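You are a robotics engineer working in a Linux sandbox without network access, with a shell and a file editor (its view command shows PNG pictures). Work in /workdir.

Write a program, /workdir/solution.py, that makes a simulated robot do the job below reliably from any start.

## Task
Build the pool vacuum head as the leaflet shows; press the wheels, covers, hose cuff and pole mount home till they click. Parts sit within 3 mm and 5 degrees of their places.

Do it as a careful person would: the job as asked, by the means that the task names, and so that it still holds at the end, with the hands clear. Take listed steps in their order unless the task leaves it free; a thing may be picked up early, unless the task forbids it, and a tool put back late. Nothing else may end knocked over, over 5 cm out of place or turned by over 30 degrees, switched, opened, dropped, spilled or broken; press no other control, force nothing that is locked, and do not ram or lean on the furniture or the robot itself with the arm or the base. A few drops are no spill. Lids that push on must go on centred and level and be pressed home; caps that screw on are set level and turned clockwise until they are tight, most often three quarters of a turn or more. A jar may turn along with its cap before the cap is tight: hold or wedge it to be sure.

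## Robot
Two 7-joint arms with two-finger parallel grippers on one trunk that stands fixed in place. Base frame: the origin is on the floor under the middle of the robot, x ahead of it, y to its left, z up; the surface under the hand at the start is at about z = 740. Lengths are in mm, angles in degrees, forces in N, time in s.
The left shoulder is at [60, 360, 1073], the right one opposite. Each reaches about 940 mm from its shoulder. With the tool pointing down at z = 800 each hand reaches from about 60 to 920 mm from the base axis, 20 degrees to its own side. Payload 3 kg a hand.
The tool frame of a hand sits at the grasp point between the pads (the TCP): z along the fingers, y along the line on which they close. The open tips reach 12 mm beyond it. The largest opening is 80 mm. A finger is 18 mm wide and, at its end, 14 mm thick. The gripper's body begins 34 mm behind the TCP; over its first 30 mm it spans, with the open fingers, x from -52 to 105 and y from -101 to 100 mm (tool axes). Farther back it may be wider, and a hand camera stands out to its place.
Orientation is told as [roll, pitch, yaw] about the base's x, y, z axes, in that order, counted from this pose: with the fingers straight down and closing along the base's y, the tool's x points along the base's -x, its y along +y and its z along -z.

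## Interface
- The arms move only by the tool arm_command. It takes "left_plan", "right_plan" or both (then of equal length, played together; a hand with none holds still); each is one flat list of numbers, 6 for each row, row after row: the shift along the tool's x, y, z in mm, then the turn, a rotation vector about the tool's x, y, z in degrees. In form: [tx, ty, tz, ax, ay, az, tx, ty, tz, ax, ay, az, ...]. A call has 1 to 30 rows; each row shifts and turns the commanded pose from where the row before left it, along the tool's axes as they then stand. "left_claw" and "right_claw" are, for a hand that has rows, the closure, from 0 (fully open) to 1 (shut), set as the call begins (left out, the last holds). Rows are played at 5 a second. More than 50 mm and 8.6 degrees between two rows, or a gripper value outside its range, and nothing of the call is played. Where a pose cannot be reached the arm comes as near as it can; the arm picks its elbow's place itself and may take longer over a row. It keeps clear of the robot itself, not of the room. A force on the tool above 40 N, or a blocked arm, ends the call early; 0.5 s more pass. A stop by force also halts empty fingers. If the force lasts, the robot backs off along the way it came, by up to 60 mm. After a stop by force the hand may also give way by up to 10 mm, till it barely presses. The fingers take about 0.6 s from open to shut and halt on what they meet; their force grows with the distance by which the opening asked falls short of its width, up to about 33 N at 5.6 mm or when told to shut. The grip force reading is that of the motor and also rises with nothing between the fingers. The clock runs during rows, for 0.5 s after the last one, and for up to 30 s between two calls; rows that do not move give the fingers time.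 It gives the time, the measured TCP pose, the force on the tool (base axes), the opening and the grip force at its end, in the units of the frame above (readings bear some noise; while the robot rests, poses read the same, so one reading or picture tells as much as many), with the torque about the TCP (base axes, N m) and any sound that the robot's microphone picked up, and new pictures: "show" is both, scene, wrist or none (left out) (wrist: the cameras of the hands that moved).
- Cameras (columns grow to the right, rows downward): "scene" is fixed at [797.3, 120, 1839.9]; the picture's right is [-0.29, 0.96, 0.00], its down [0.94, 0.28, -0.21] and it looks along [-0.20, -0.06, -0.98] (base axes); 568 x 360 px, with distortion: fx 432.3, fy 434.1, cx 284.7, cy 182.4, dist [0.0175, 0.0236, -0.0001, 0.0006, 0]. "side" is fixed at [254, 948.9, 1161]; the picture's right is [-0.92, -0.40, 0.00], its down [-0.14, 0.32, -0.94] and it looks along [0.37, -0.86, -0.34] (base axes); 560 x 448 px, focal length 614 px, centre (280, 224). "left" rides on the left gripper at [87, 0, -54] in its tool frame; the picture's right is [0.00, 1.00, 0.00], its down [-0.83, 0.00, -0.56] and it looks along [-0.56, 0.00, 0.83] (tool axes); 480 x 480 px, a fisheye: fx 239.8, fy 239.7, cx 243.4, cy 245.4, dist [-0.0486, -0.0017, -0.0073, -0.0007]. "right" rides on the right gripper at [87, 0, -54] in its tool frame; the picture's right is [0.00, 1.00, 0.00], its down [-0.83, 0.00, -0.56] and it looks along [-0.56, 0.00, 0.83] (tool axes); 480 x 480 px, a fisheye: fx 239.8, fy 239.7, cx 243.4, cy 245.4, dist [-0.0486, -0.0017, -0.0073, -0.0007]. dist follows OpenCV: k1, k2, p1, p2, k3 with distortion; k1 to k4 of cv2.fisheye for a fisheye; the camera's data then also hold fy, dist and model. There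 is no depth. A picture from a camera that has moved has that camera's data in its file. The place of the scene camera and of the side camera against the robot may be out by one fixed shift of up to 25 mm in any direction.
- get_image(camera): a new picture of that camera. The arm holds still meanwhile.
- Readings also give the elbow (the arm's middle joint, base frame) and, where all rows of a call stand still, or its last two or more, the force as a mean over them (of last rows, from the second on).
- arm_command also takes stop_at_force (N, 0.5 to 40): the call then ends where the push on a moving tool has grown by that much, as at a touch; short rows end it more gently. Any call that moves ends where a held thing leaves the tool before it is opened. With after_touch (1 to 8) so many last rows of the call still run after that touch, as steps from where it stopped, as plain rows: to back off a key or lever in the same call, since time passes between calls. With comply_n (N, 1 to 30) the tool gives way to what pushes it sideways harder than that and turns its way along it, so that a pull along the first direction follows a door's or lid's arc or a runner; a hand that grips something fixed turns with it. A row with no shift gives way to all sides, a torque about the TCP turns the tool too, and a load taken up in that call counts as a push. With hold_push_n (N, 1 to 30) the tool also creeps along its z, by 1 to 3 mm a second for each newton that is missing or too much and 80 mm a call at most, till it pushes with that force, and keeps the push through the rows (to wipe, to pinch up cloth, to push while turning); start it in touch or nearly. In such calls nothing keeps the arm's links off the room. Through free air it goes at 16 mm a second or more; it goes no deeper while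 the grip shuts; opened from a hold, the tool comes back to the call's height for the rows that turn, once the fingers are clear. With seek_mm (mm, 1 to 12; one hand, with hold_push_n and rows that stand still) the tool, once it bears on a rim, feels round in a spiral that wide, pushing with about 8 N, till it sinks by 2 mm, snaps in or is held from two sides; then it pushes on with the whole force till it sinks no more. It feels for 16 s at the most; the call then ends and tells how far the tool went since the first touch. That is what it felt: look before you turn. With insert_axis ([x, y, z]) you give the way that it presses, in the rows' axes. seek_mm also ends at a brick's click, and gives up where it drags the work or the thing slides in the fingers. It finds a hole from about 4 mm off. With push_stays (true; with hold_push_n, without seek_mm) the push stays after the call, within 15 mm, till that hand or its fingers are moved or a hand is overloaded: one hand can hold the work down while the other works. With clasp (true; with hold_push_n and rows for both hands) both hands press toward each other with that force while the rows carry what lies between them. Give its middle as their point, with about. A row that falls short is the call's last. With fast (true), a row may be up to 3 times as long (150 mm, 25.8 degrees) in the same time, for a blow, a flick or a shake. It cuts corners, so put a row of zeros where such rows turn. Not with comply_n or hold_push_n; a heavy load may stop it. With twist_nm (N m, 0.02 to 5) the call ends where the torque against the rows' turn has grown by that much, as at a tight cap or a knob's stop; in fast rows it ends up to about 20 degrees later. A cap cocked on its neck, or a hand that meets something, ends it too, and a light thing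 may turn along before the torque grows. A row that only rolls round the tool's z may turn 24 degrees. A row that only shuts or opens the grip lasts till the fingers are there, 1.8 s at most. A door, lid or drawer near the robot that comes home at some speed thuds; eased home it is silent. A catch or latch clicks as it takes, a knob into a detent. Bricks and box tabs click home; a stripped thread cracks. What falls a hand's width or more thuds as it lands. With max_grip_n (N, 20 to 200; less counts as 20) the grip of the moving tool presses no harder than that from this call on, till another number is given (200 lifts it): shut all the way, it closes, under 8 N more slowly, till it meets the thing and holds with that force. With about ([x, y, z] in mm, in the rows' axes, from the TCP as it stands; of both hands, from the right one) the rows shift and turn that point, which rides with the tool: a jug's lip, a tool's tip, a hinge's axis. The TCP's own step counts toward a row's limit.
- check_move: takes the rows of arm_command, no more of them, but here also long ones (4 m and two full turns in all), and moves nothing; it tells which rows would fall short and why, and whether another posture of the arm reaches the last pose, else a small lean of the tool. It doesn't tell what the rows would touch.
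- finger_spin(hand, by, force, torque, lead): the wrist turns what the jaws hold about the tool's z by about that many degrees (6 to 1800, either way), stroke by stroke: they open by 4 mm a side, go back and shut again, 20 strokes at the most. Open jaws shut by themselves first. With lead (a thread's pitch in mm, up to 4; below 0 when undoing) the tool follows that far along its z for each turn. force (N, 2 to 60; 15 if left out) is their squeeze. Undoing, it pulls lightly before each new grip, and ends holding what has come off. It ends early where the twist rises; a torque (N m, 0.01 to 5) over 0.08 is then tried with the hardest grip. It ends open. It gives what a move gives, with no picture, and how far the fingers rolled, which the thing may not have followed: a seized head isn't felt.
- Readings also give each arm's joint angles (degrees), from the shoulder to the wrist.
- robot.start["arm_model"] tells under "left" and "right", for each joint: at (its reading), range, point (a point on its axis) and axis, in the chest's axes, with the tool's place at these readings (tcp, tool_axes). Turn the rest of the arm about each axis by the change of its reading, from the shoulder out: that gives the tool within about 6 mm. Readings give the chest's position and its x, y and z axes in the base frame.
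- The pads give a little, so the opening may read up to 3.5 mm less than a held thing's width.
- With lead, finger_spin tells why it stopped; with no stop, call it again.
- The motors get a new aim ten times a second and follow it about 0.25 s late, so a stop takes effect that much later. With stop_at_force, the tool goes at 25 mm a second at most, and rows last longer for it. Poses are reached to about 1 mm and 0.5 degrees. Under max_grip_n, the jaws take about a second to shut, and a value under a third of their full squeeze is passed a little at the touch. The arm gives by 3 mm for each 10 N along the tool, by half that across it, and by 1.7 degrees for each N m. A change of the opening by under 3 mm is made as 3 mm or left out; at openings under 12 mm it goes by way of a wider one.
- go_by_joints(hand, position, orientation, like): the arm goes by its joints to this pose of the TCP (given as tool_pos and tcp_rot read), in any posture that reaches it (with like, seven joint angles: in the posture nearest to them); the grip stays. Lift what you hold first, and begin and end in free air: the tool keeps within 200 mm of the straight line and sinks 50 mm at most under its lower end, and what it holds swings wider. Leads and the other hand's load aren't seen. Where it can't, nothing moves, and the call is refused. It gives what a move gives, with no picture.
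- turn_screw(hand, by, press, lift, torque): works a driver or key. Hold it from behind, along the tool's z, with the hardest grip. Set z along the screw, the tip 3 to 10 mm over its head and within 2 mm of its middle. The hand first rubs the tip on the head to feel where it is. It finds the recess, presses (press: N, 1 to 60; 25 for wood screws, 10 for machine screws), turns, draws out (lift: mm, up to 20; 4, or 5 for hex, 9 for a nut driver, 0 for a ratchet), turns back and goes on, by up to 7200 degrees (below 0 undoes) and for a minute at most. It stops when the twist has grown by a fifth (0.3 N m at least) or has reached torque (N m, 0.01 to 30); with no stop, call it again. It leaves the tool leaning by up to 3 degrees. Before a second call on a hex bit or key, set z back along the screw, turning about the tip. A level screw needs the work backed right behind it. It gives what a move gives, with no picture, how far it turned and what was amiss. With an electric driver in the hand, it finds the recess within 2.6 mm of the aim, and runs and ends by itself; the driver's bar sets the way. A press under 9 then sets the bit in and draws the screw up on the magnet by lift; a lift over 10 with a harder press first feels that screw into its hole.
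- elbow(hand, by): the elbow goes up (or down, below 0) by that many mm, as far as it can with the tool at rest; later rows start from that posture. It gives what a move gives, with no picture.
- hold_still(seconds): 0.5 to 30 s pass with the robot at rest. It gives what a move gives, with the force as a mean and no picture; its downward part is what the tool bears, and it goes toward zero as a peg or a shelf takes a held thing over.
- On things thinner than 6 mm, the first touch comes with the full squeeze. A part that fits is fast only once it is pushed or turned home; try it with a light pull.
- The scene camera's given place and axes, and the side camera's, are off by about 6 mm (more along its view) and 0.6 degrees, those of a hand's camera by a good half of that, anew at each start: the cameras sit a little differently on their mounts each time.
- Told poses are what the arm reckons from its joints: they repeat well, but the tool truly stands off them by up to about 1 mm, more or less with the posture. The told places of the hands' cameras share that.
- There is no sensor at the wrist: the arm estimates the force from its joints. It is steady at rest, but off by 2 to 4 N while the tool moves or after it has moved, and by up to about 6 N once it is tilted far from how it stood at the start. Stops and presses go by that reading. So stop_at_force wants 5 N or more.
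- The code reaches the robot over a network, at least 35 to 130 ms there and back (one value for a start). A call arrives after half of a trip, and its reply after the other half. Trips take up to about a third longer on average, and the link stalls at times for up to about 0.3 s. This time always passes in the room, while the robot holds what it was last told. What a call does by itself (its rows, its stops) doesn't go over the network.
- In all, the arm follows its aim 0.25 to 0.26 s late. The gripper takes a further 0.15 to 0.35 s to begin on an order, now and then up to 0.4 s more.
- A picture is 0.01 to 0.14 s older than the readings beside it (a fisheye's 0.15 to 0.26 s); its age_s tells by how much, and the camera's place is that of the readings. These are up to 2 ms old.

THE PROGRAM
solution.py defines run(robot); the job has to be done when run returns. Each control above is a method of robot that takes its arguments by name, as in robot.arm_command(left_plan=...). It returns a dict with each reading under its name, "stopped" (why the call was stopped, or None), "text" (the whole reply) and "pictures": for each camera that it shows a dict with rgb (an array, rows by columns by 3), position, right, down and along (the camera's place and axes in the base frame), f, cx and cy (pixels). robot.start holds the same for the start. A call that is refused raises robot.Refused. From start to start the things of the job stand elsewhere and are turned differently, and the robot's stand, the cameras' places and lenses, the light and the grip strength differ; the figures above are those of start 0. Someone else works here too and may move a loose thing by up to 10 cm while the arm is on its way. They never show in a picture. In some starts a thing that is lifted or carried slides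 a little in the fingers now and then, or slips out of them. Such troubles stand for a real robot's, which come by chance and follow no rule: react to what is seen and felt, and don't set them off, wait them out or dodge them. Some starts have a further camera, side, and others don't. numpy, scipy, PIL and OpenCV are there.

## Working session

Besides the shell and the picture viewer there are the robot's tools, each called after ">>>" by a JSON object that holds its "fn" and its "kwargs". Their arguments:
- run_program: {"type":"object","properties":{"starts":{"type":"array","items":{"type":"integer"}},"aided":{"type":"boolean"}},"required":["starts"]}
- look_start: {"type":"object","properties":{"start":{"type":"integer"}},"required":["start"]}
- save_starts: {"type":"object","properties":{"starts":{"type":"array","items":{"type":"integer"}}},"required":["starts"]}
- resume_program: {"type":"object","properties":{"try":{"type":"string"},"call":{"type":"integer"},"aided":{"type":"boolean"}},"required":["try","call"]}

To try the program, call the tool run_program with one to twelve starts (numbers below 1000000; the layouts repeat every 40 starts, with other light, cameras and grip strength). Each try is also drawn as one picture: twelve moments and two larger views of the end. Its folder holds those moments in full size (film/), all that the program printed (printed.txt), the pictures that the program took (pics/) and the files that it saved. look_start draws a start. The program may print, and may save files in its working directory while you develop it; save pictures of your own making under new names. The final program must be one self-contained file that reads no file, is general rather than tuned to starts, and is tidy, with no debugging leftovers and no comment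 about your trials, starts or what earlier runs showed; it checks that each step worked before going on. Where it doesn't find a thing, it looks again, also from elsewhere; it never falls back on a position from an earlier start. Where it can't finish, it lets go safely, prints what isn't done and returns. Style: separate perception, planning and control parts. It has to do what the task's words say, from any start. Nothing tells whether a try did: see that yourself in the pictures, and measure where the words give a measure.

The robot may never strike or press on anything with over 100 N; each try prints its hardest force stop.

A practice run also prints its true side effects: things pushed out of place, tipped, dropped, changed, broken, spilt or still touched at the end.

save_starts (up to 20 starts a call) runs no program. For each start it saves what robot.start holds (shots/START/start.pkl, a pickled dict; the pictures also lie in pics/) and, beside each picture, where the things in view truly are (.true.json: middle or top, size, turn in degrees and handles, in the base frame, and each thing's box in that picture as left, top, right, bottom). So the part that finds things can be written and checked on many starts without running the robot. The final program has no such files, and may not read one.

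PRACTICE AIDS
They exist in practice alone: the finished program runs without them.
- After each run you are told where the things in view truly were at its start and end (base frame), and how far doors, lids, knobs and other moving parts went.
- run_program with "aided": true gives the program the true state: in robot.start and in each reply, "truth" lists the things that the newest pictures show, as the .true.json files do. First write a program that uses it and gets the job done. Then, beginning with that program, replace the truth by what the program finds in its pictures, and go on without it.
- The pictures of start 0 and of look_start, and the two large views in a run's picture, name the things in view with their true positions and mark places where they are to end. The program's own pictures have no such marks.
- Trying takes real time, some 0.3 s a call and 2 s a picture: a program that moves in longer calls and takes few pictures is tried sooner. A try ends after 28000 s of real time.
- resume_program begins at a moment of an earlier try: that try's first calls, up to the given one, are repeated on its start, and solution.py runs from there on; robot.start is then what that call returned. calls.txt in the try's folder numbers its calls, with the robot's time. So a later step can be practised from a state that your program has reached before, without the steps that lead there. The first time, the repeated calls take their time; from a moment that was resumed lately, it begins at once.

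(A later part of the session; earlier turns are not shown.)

```bash
cd /workdir; ls . dev dev/src runs; wc -l dev/src/*.py; cat dev/src/10_geometry.py
```

```text
.:
dev
out
pics
runs
shots
solution.py
start0

dev:
body.pkl
body2.pkl
cam.py
dev_survey.py
exp3.py
explib.py
fitdims.py
head.py
head2.py
kin0.py
models0.py
mont.py
src
summ.py
summ2.py
t.py

dev/src:
10_geometry.py
20_models.py
30_camera.py
40_planning.py

runs:
003_start22
004_start3
005_start3
006_start3
007_start3
  188 dev/src/10_geometry.py
  204 dev/src/20_models.py
  176 dev/src/30_camera.py
  355 dev/src/40_planning.py
  923 total
"""Builds the pool vacuum head: wheels, weights, covers, hose cuff and pole mount.

Lengths are in mm and angles in degrees. A pose is a 4 x 4 matrix. The file has five parts:
geometry, models of the things, perception, planning and control, with the job at the end.
"""
import itertools
import warnings
from dataclasses import dataclass, field
from functools import cached_property, lru_cache

import cv2
import numpy as np
from scipy import ndimage
from scipy.optimize import least_squares
from scipy.spatial import cKDTree
from scipy.spatial.transform import Rotation

# ======================================================================================
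# Geometry
# ======================================================================================

X, Y, Z = np.eye(3)
TOOL_DOWN = np.diag([-1.0, 1.0, -1.0, 1.0])


def shift(x=0.0, y=0.0, z=0.0):
    pose = np.eye(4)
    pose[:3, 3] = x, y, z
    return pose


def turn(axis, angle=1.0):
    pose = np.eye(4)
    pose[:3, :3] = Rotation.from_rotvec(np.asarray(axis, float) * angle, degrees=True).as_matrix()
    return pose


def frame(origin, x_axis, z_axis):
    """The pose with this z axis whose x axis is nearest to the given one."""
    z_axis = unit(z_axis)
    y_axis = unit(np.cross(z_axis, x_axis))
    pose = shift(*origin)
    pose[:3, :3] = np.column_stack([np.cross(y_axis, z_axis), y_axis, z_axis])
    return pose


def unit(vectors):
    vectors = np.asarray(vectors, float)
    return vectors / (np.linalg.norm(vectors, axis=-1, keepdims=True) + 1e-12)


def inv(pose):
    return np.linalg.inv(pose)


def apply(pose, points):
    return np.asarray(points, float) @ pose[:3, :3].T + pose[:3, 3]


def step_pose(step):
    """The pose for six numbers: a shift, then a rotation vector."""
    return shift(*step[:3]) @ turn(step[3:])


def pose_step(pose):
    return np.r_[pose[:3, 3], Rotation.from_matrix(pose[:3, :3]).as_rotvec(degrees=True)]


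def gap_between(first, second):
    """The distance and the angle between two poses."""
    step = pose_step(inv(first) @ second)
    return np.linalg.norm(step[:3]), np.linalg.norm(step[3:])


def angle_between(first, second):
    return np.degrees(np.arccos(np.clip(unit(first) @ unit(second), -1, 1)))


def raised(pose, height):
    return shift(z=height) @ pose


def backed(tool, distance):
    """A tool pose drawn back along its fingers."""
    return tool @ shift(z=-distance)


def swing(source, target):
    """The least turn that takes one direction into another."""
    axis = np.cross(unit(source), unit(target))
    return turn(unit(axis) if np.linalg.norm(axis) > 1e-9 else X, angle_between(source, target))


def rectangle(half_x, half_y, z=0.0, radius=0.0):
    """A counter-clockwise ring of points, with rounded corners if a radius is given."""
    arc = np.linspace(0, 90, 7) if radius else [45]
    return np.array([[sx * (half_x - radius) + radius * np.cos(np.radians(90 * i + a)),
                      sy * (half_y - radius) + radius * np.sin(np.radians(90 * i + a)), z]
                     for i, (sx, sy) in enumerate([(1, 1), (-1, 1), (-1, -1), (1, -1)])
                     for a in arc])


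def lathe(profile, sides=32):
    """The rings of a surface of revolution about z, from (radius, z) pairs."""
    angle = np.linspace(0, 2 * np.pi, sides, endpoint=False)
    return np.array([np.column_stack([r * np.cos(angle), r * np.sin(angle), np.full(sides, z)])
                     for r, z in profile])


def capped(*rings):
    """Closes a stack of rings at both ends."""
    ends = [np.broadcast_to(ring.mean(0), ring.shape) for ring in (rings[0], rings[-1])]
    return np.array([ends[0], *rings, ends[1]])


def block(half_x, half_y, bottom, top):
    return capped(rectangle(half_x, half_y, bottom), rectangle(half_x, half_y, top))


def bevelled_block(half_x, half_y, bottom, top, bevel):
    def ring(inset, z, corner):
        a, b = half_x - inset, half_y - inset
        return np.array([[sx * x, sy * y, z] for sx, sy in ((1, 1), (-1, 1), (-1, -1), (1, -1))
                         for x, y in [(a, b - corner), (a - corner, b)][::sx * sy]])
    return capped(ring(bevel, bottom, 0.01), ring(0, bottom + bevel, bevel),
                  ring(0, top - bevel, bevel), ring(bevel, top, 0.01))


def fence(inner, outer, bottom, top):
    """A rectangular wall on a floor, from its inner and outer half sizes."""
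    return np.array([rectangle(outer[0] + 0.1, outer[1] + 0.1, bottom), rectangle(*outer, bottom),
                     rectangle(*outer, top), rectangle(*inner, top), rectangle(*inner, bottom),
                     rectangle(inner[0] - 0.1, inner[1] - 0.1, bottom)])


class Mesh:
    """Stacks of rings joined by quads; keeps the edges with the normals on both their sides."""

    def __init__(self, *stacks):
        self.stacks = stacks
        starts, ends, lefts, rights, triangles = [], [], [], [], []
        for rings in stacks:
            onward = np.roll(rings, -1, axis=1)
            normals = unit(np.cross(onward[1:] - rings[:-1], rings[1:] - onward[:-1]))
            starts += [rings[1:-1], rings[:-1]]
            ends += [onward[1:-1], rings[1:]]
            lefts += [normals[1:], np.roll(normals, 1, axis=1)]
            rights += [normals[:-1], normals]
            triangles += [np.stack([rings[:-1], onward[:-1], onward[1:]], 2).reshape(-1, 3, 3),
                          np.stack([rings[:-1], onward[1:], rings[1:]], 2).reshape(-1, 3, 3)]
        start, end, left, right = (np.concatenate([a.reshape(-1, 3) for a in arrays])
                                   for arrays in (starts, ends, lefts, rights))
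        real = (np.linalg.norm(end - start, axis=1) > 0.3) & ((left * right).sum(1) < 0.9999)
        self.start, self.end, self.left, self.right = start[real], end[real], left[real], right[real]
        triangles = np.concatenate(triangles)
        areas = np.cross(triangles[:, 1] - triangles[:, 0], triangles[:, 2] - triangles[:, 0])
        real = np.linalg.norm(areas, axis=1) > 1e-3
        self.triangles, self.normals = triangles[real], unit(areas[real])
        self.corners = np.unique(self.triangles.reshape(-1, 3), axis=0)
        self.radius = np.linalg.norm(self.corners, axis=1).max()

    @cached_property
    def surface(self):
        """Points spread evenly over the surface, and the normal at each."""
        pitch = max(2.0, self.radius / 55)
        points, normals = [], []
        for triangle, normal in zip(self.triangles, self.normals):
            steps = int(np.linalg.norm(triangle - triangle[[1, 2, 0]], axis=1).max() / pitch) + 1
            i, j = np.triu_indices(steps + 1)
            points.append(np.column_stack([i, j - i, steps - j]) / steps @ triangle)
            normals.append(np.broadcast_to(normal, points[-1].shape))
        points, normals = np.concatenate(points), np.concatenate(normals)
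        first = np.unique(np.rint(points / pitch), axis=0, return_index=True)[1]
        return points[first], normals[first]

    def hides(self, eye, points, slack=0.7):
        """Which points lie behind the mesh as seen from the eye (all in the mesh's frame)."""
        a, b, c = (self.triangles[:, i] - eye for i in range(3))
        normal = np.cross(b - a, c - a)
        offset = (normal * a).sum(1)
        facing = offset < 0
        a, b, c, normal, offset = (v[facing] for v in (a, b, c, normal, offset))
        rays = points - eye
        rays = rays - slack * unit(rays)
        hit = rays @ normal.T < offset
        for first, second in ((a, b), (b, c), (c, a)):
            hit &= rays @ np.cross(first, second).T <= 0
        return hit.any(1)
```

```bash
cd /workdir; cat dev/src/20_models.py; cat dev/src/30_camera.py
```

```text
# ======================================================================================
# Models of the things and of the hand
# ======================================================================================

TABLE = 740.0
BENCH = (290.0, 1040.0, -660.0, 680.0)  # where things are looked for: x from, to, y from, to
PLATE = 13.0                            # the top of the body's plate, above the table
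FORKS = [(x, y) for x in (-122.1, 122.1) for y in (-46.1, 46.1)]
POCKETS = [(x, y) for x in (-68.1, 68.1) for y in (-33.8, 33.8)]
PORT, SOCKET = (0.0, -26.2), (0.0, 42.6)
OTHER = {"left": "right", "right": "left"}


@dataclass(eq=False)
class Grasp:
    """The tool's pose in a part's frame, and the part's width between the pads."""
    pose: np.ndarray
    width: float
    cost: float = 0.0


@dataclass(eq=False)
class Kind:
    """A kind of thing: its looks, how it lies and is held, and where it goes on the body."""
    name: str
    colour: str
    mesh: Mesh
    turns: list                                  # the turns that leave it as it is
    ups: list                                    # its directions that point up at rest, the usual first
    grasps: list = field(default_factory=list)
    seats: list = field(default_factory=list)    # its places in the body's frame
    entry: float = 0.0                           # how far above its seat it can first meet the body
    clicks: bool = False

    @property
    def is_round(self):
        return len(self.turns) > 4

    def resting(self, up):
        """Its pose on a floor at z = 0 with this direction pointing up."""
        pose = swing(up, Z)
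        return raised(pose, -apply(pose, self.mesh.corners)[:, 2].min())

    def nearest_twin(self, pose, model):
        """Of the poses that look the same as this one, the one most like the model."""
        twin = max((pose @ one for one in self.turns), key=lambda p: (p * model)[:3, :3].sum())
        if self.is_round:
            twin[:3, :3] = swing(model[:3, 2], twin[:3, 2])[:3, :3] @ model[:3, :3]
        return twin


@dataclass(eq=False)
class Thing:
    kind: Kind
    pose: np.ndarray
    seat: int = None


def grasps(point, approach, closing, width, cost=0.0, pitches=(0,)):
    """Grasps both ways round and pitched about the closing line, all with the tips equally deep."""
    straight = frame(point, np.cross(closing, approach), approach)
    found = []
    for flip, pitch in itertools.product((0, 180), pitches):
        tips = 12 * np.cos(np.radians(pitch)) + 9 * abs(np.sin(np.radians(pitch)))
        pose = backed(straight @ turn(Z, flip), tips - 12) @ turn(Y, pitch)
        found.append(Grasp(pose, width, cost + (pitch / 20) ** 2))
    return found


def body_mesh():
    stacks = [capped(rectangle(150.2, 80.2, 8.3, 16), rectangle(150.2, 80.2, PLATE, 16))]
    slot = np.array([rectangle(8.3, 22.2, PLATE + 0.01), rectangle(8.2, 22.1, PLATE + 0.01),
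                     rectangle(8.2, 22.1, PLATE - 0.2)])
    prong = np.array([[4.3, PLATE, 0], [13, PLATE, 0], [8.9, 30, 0], [6.1, 30, 0], [4.3, 26.3, 0]])
    for place in FORKS:
        stacks.append(apply(shift(*place), slot))
        for side in (-10.9, 10.9):
            cheek = shift(*place) @ shift(x=side)
            stacks.append(apply(cheek, block(2.6, 4.5, PLATE, 18.9)))
            stacks += [apply(cheek @ frame((0, 0, 0), way * Y, way * X),
                             capped(prong - 2.6 * Z, prong + 2.6 * Z)) for way in (1, -1)]
    for x, y in POCKETS:
        stacks.append(apply(shift(x, y), fence((10, 31.1), (12.6, 33.7), PLATE, 18.85)[2:]))
        if y > 0:
            stacks.append(apply(shift(x), fence((12, 67), (12.6, 67.5), PLATE, 18.85)[:4]))
    ring = [(20.4, PLATE), (20.3, PLATE), (20.3, 24.8), (16.75, 24.8), (16.75, PLATE)]
    stacks.append(apply(shift(*PORT), lathe(ring)))
    stacks.append(apply(shift(*SOCKET), fence((20.6, 15), (23.2, 17.8), PLATE, 21.9)))
    return Mesh(*stacks)


def holder_mesh():
    cheek = capped(rectangle(2.5, 15, 6), rectangle(2.5, 10, 37))
    return Mesh(block(58, 64, 0, 6), *[apply(shift(x, y), cheek)
                                       for x in (-41, -19, 19, 41) for y in (-34, 34)])


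def leaflet_mesh():
    section = np.array([[-96.5, 0, 0], [96.5, 0, 0], [28, 265, 0]])
    return Mesh(apply(frame((0, 0, 0), Y, X), capped(section - 210 * Z, section + 210 * Z)))


def wheel_mesh():
    half = [(21.5, 6.0), (20.5, 6.9), (16.9, 6.9), (16.9, 3.4), (3.1, 3.4), (3.1, 14.3), (0, 14.3)]
    return Mesh(lathe([(r, -z) for r, z in half[::-1]] + half))


def cover_mesh():
    hollow = [rectangle(0, 0, 7.7), rectangle(13.9, 68.6, 7.7), rectangle(13.9, 68.6, -10.2)]
    shell = [rectangle(16.4, 71.2, -10.2), rectangle(16.3, 71.1, 9.4), rectangle(15.5, 70.3, 10.2)]
    return Mesh(np.array(hollow + shell + [rectangle(0, 0, 10.2)]))


def cuff_mesh():
    return Mesh(lathe([(13.9, -12), (13.9, -29.6), (14.6, -29.6), (16.05, -28), (16.05, -17),
                       (21.6, -17), (21.6, -11.5), (19.2, -11.5), (18.1, 29.3), (15.5, 29.3),
                       (15.5, -12)]))


def pole_mount_mesh():
    ears = [apply(shift(x), block(2, 8.1, -37.7, -15)) for x in (-15.7, 15.7)]
    tube = lathe([(12.3, -37.7), (12.3, -10.4), (13.8, -10.4), (13.75, 49.6), (11, 49.6), (11, 20)])
    return Mesh(bevelled_block(19.8, 12.95, -50, -37.7, 0.65), tube, *ears)


SAME = [np.eye(4)]
HALF_TURN = [np.eye(4), turn(Z, 180)]
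ROUND = [turn(Z, angle) for angle in range(0, 360, 15)]
PITCHES = (0, -15, 15, -30, 30)

BODY = Kind("body", "blue", body_mesh(), SAME, [Z])
HOLDER = Kind("wheel holder", "brown", holder_mesh(), HALF_TURN, [Z])
LEAFLET = Kind("leaflet", "paper", leaflet_mesh(), SAME, [Z])
WHEEL = Kind(
    "wheel", "white", wheel_mesh(), ROUND + [one @ turn(X, 180) for one in ROUND],
    ups=[Z, unit([0.41, 0, 1]), X],
    grasps=(grasps((0, 0, 3.5), -Z, Y, 43, pitches=PITCHES) + grasps((22, 0, 0), -X, Z, 13.5)
            + grasps((4, 0, 0), -X, Y, 43, cost=4)),
    seats=[frame((x, y, 22), -Z, X) for x, y in FORKS], entry=28.5, clicks=True)
WEIGHT = Kind(
    "weight", "grey", Mesh(bevelled_block(8.9, 30.05, -8.2, 8.2, 1.1)),
    HALF_TURN + [turn(X, 180), turn(Y, 180)], ups=[Z, X],
    grasps=(grasps((0, 0, 11.5), -Z, X, 18, pitches=PITCHES)
            + grasps((0, 0, 7), -Z, X, 18, cost=0.5, pitches=PITCHES)
            + grasps((6, 0, 0), -X, Z, 16, cost=1, pitches=PITCHES)
            + grasps((6, 0, 0), -X, Y, 60, cost=1, pitches=PITCHES)
            + grasps((0, 0, 7), -Z, Y, 60, cost=3, pitches=PITCHES)),
    seats=[shift(x, y, PLATE + 8.1) for x, y in POCKETS], entry=5.9)
COVER = Kind(
    "cover", "yellow", cover_mesh(), HALF_TURN, ups=[Z, -Z, X],
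    grasps=(grasps((0, 0, 8), -Z, X, 33, pitches=PITCHES)
            + grasps((0, 45, 8), -Z, X, 33, cost=3, pitches=PITCHES)
            + grasps((0, 30, -6), Z, X, 33, cost=1, pitches=PITCHES)
            + grasps((2, 62, 0), -X, Z, 20.5, cost=2, pitches=PITCHES)),
    seats=[shift(x, 0, PLATE + 10.2) for x, y in POCKETS if y > 0], entry=16.3, clicks=True)
CUFF = Kind(
    "hose cuff", "white", cuff_mesh(), ROUND, ups=[unit([1, 0, -0.07]), Z, -Z],
    grasps=(grasps((0, 0, 24), -Z, Y, 37, pitches=(0, -15, 15))
            + grasps((0, 0, -1.5), -X, Y, 38, pitches=PITCHES)
            + grasps((0, 0, 23), -X, Y, 36.5, cost=1, pitches=PITCHES)
            + grasps((0, 0, -30.5), Z, Y, 32, cost=2)
            + grasps((12, 0, 0), -X, Z, 59, cost=4)),
    seats=[shift(*PORT, 41.8)], entry=12.6, clicks=True)
POLE_MOUNT = Kind(
    "pole mount", "black", pole_mount_mesh(), HALF_TURN, ups=[unit([0, 1, 0.015]), X, Z],
    grasps=(grasps((0, 0, 45), -Z, X, 27.5, pitches=(0, -15, 15))
            + [one for roll in range(0, 180, 15) for z, cost in ((2, 0), (40, 1.5))
               for one in grasps((0, 0, z), apply(turn(Z, roll), -Y), apply(turn(Z, roll), X), 27.5,
                                 cost + (roll > 0), PITCHES if roll % 90 == 0 else (0,))]),
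    seats=[shift(*SOCKET, PLATE + 50)], entry=8.9, clicks=True)
LEAFLET_ORDER = [WHEEL, WEIGHT, COVER, CUFF, POLE_MOUNT]


def hand_boxes(gap):
    """The hand as boxes in the tool's frame, each as its lowest and its highest corner."""
    boxes = [[(-21, -104, -62), (21, 104, -34)], [(-32, -104, -102), (32, 104, -62)],
             [(-52, -17, -77), (0, 17, -41)], [(-47, -47, -260), (47, 47, -102)],
             [(-70, -75, -145), (0, 75, -106)], [(25, -6, -96), (80, 6, -66)],
             [(72, -18, -79), (108, 18, -54)], [(84, -18, -54), (103, 18, -43)]]
    for half, thick, back, front in ((9, 14.5, 2, 12), (9.5, 20, -8, 2), (10.5, 27, -34, -8)):
        boxes += [[(-half, gap / 2, back), (half, gap / 2 + thick, front)],
                  [(-half, -gap / 2 - thick, back), (half, -gap / 2, front)]]
    return np.array(boxes, float)


def boxes_mesh(boxes):
    return Mesh(*[block(*(high - low)[:2] / 2, low[2], high[2]) + (low + high) / 2 * [1, 1, 0]
                  for low, high in boxes])


@lru_cache(maxsize=None)
def hand_outline(gap):
    """Points along all the edges of the hand's boxes."""
    mesh = boxes_mesh(hand_boxes(gap))
    return np.concatenate([np.linspace(a, b, int(np.linalg.norm(b - a) / 7) + 2)
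                           for a, b in zip(mesh.start, mesh.end)])


def own_hand_mesh(gap):
    """What a hand's camera has of its own hand in sight, a little oversize."""
    boxes = hand_boxes(gap)[[0, 1, -6, -5, -4, -3, -2, -1]]
    return boxes_mesh(boxes + [[-1, 0, 0], [1, 0, 1]])


# ======================================================================================
# Perception
# ======================================================================================

class View:
    """A picture of a hand's fisheye camera, with the camera's pose and what blocks its sight."""

    FIELD = np.radians(56)

    def __init__(self, picture, mount=np.eye(4), blockers=()):
        self.light = (np.asarray(picture["rgb"], np.float32) / 255) ** 2.2
        self.told = frame(picture["position"], picture["right"], picture["along"])
        self.pose = self.told @ mount
        self.focal = np.array([picture["f"], picture.get("fy", picture["f"])])
        self.centre = np.array([picture["cx"], picture["cy"]])
        self.lens = np.r_[picture["dist"][::-1], 1.0]
        self.blockers = list(blockers)

    @property
    def eye(self):
        return self.pose[:3, 3]

    def project(self, points):
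        local = (points - self.eye) @ self.pose[:3, :3]
        radius = np.hypot(local[..., 0], local[..., 1]) + 1e-9
        angle = np.minimum(np.arctan2(radius, local[..., 2]), 1.4)
        scale = angle * np.polyval(self.lens, angle ** 2) / radius
        return self.centre + self.focal * local[..., :2] * scale[..., None]

    def rays(self, pixels):
        flat = (np.asarray(pixels, float) - self.centre) / self.focal
        radius = np.linalg.norm(flat, axis=-1) + 1e-9
        table = np.linspace(0, 1.4, 400)
        angle = np.interp(radius, table * np.polyval(self.lens, table ** 2), table)
        local = np.concatenate([flat * (np.sin(angle) / radius)[..., None],
                                np.cos(angle)[..., None]], -1)
        return local @ self.pose[:3, :3].T

    def sees(self, points):
        seen = unit(points - self.eye) @ self.pose[:3, 2] > np.cos(self.FIELD)
        for mesh, pose in self.blockers:
            back = inv(pose)
            seen[seen] = ~mesh.hides(apply(back, self.eye), apply(back, points[seen]))
        return seen

    def sample(self, image, pixels):
        flat = pixels.reshape(len(pixels), -1, 2).astype(np.float32)
        values = cv2.remap(image, flat, None, cv2.INTER_LINEAR, borderMode=cv2.BORDER_REPLICATE)
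        return values.reshape(pixels.shape[:-1] + image.shape[2:])


class EdgeScan:
    """Points on the visible edges of a posed mesh, each with the picture's edge strength across it."""

    PITCH = 0.5

    def __init__(self, view, mesh, pose, reach, spacing=4.0):
        self.view = view
        eye, up = apply(inv(pose), view.eye), pose[2, :3]
        sight = unit(eye - (mesh.start + mesh.end) / 2)
        left, right = (sight * mesh.left).sum(1), (sight * mesh.right).sum(1)
        outline = left * right < 0
        shade = (mesh.left - mesh.right) @ up
        crease = (np.minimum(left, right) > 0.1) & (np.abs(shade) > 0.5)
        span = np.linalg.norm(view.project(apply(pose, mesh.end))
                              - view.project(apply(pose, mesh.start)), axis=1)
        ends = np.cumsum(np.minimum(span, 600) * (outline | crease))
        marks = np.arange(spacing / 2, ends[-1], spacing)
        edge = np.searchsorted(ends, marks)
        share = 1 - (ends[edge] - marks) / np.minimum(span[edge], 600)
        points = mesh.start[edge] + share[:, None] * (mesh.end - mesh.start)[edge]
        seen = view.sees(apply(pose, points))
        seen[seen] = ~mesh.hides(eye, points[seen])
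        self.edge, self.share, self.points = edge[seen], share[seen], points[seen]
        self.outline = outline[self.edge]
        self.pixels = view.project(apply(pose, self.points))
        onward = self.points + 0.1 * unit(mesh.end - mesh.start)[self.edge]
        along = unit(view.project(apply(pose, onward)) - self.pixels)
        self.across = np.column_stack([along[:, 1], -along[:, 0]])
        self.offsets = np.arange(-reach, reach + self.PITCH / 2, self.PITCH)
        self.strength = np.zeros((0, len(self.offsets)))
        if len(self.points):
            self.strength = self.measure(along, np.sign(shade[self.edge]))

    def measure(self, along, brighter):
        """Outlines may have any contrast; at a crease the face that looks up is the brighter one."""
        strip = (self.pixels[:, None, None] + self.across[:, None, None] * self.offsets[:, None, None]
                 + along[:, None, None] * np.arange(-2.0, 2.5)[:, None])
        colours = self.view.sample(self.view.light, strip).mean(2)
        slope = ndimage.gaussian_filter1d(colours, 0.7 / self.PITCH, axis=1, order=1) / self.PITCH
        slope /= 0.04 + 2.2 * colours.mean((1, 2))[:, None, None]
        grey = slope.mean(2)
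        contrast = np.sqrt(grey ** 2 + 2 * slope.var(2))
        return np.where(self.outline[:, None], contrast, np.maximum(grey * brighter[:, None], 0))

    def offsets_at(self, points):
        return ((self.view.project(points) - self.pixels) * self.across).sum(-1)

    def peaks(self):
        """Where the strength has its local peaks, and how much of a true edge each one is."""
        below, here, above = self.strength[:, :-2], self.strength[:, 1:-1], self.strength[:, 2:]
        peak = (here > below) & (here >= above)
        between = np.where(peak, (above - below) / (2 * np.maximum(2 * here - above - below, 1e-9)), 0)
        return self.offsets[1:-1] + self.PITCH * between, peak * here ** 2 / (here ** 2 + 0.025 ** 2)

    def nearest_peaks(self, offsets, width):
        """For each point the offset of the best edge near the given one, and a weight for it."""
        place, worth = self.peaks()
        worth = worth * np.exp(-0.5 * ((place - offsets[:, None]) / width) ** 2)
        best = (worth * self.strength[:, 1:-1] ** 0.3).argmax(1)[:, None]
        place, weight = (np.take_along_axis(v, best, 1)[:, 0] for v in (place, worth))
        return np.where(weight > 0, place, offsets), weight

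    def blurred_worth(self, blur):
        """For each point and offset, how good the best edge near that offset is."""
        worth = np.pad(self.peaks()[1] * np.minimum(self.strength[:, 1:-1] / 0.1, 1) ** 0.3, ((0, 0), (1, 1)))
        taps = self.PITCH * np.arange(-round(3 * blur / self.PITCH), round(3 * blur / self.PITCH) + 1)
        spread = ndimage.grey_dilation(np.log(worth + 1e-3), structure=-0.5 * (taps[None] / blur) ** 2)
        return np.pad(np.exp(spread)[:, 1:-1], ((0, 0), (1, 1)))


@dataclass
class Fit:
    """A pose found in pictures, and the share of the model's edges that the pictures bear out."""
    pose: np.ndarray
    support: float
    count: int


def fit_edges(mesh, pose, views, spread, reach=6.0, axes=np.eye(4), spacing=4.0):
    """Moves a mesh till its edges lie on those in the pictures.

    spread says how far the given pose may be out, along and about the axes; reach, in pixels.
    """
    pivot = shift(*pose[:3, 3])
    pivot[:3, :3] = axes[:3, :3]
    local = inv(pivot) @ pose
    spread = np.asarray(spread, float)
    trials = np.random.default_rng(0).normal(size=(1500, 6)) * np.linspace(0, 1.5, 1500)[:, None]
    step, weights = np.zeros(6), np.zeros(0)
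    for stage, widths in enumerate([(2.0, 1.5, 1.2), (1.5, 1.0, 1.0), (1.0, 0.8, 0.8)]):
        here = pivot @ step_pose(step) @ local
        scans = [EdgeScan(view, mesh, here, 4 if stage else reach + 3, spacing) for view in views]
        scans = [scan for scan in scans if len(scan.points)]
        if not scans:
            return Fit(pose, 0.0, 0)
        nudged = [pivot @ step_pose(step + 0.01 * one) @ local for one in np.eye(6)]
        slopes = [np.column_stack([scan.offsets_at(apply(p, scan.points)) for p in nudged]) / 0.01
                  for scan in scans]
        slope, change = np.vstack(slopes), np.zeros(6)
        if stage == 0:
            change = likeliest_step(scans, slopes, trials, spread)
        for width in widths:
            peaks = [scan.nearest_peaks(s @ change, width) for scan, s in zip(scans, slopes)]
            places, weights = (np.concatenate(v) for v in zip(*peaks))
            weighted = slope.T * weights / (0.8 * width) ** 2
            change = np.linalg.solve(weighted @ slope + np.diag(spread ** -2),
                                     weighted @ places - step / spread ** 2)
        step = step + change
    return Fit(pivot @ step_pose(step) @ local, float(weights.mean()), len(weights))


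def likeliest_step(scans, slopes, trials, spread):
    """Of many trial steps, in ever narrower clouds, the one that puts most points on edges."""
    centre = np.zeros(6)
    for scale, blur in ((1.0, 2.0), (0.35, 1.3), (0.12, 0.8)):
        steps = centre + scale * trials * spread
        score = -0.5 * ((steps / spread) ** 2).sum(1)
        for scan, slope in zip(scans, slopes):
            worth = scan.blurred_worth(blur)
            index = np.rint((slope @ steps.T - scan.offsets[0]) / scan.PITCH).astype(int)
            score += np.take_along_axis(worth, np.clip(index, 0, worth.shape[1] - 1), 1).sum(0)
        centre = steps[score.argmax()]
    return centre
```

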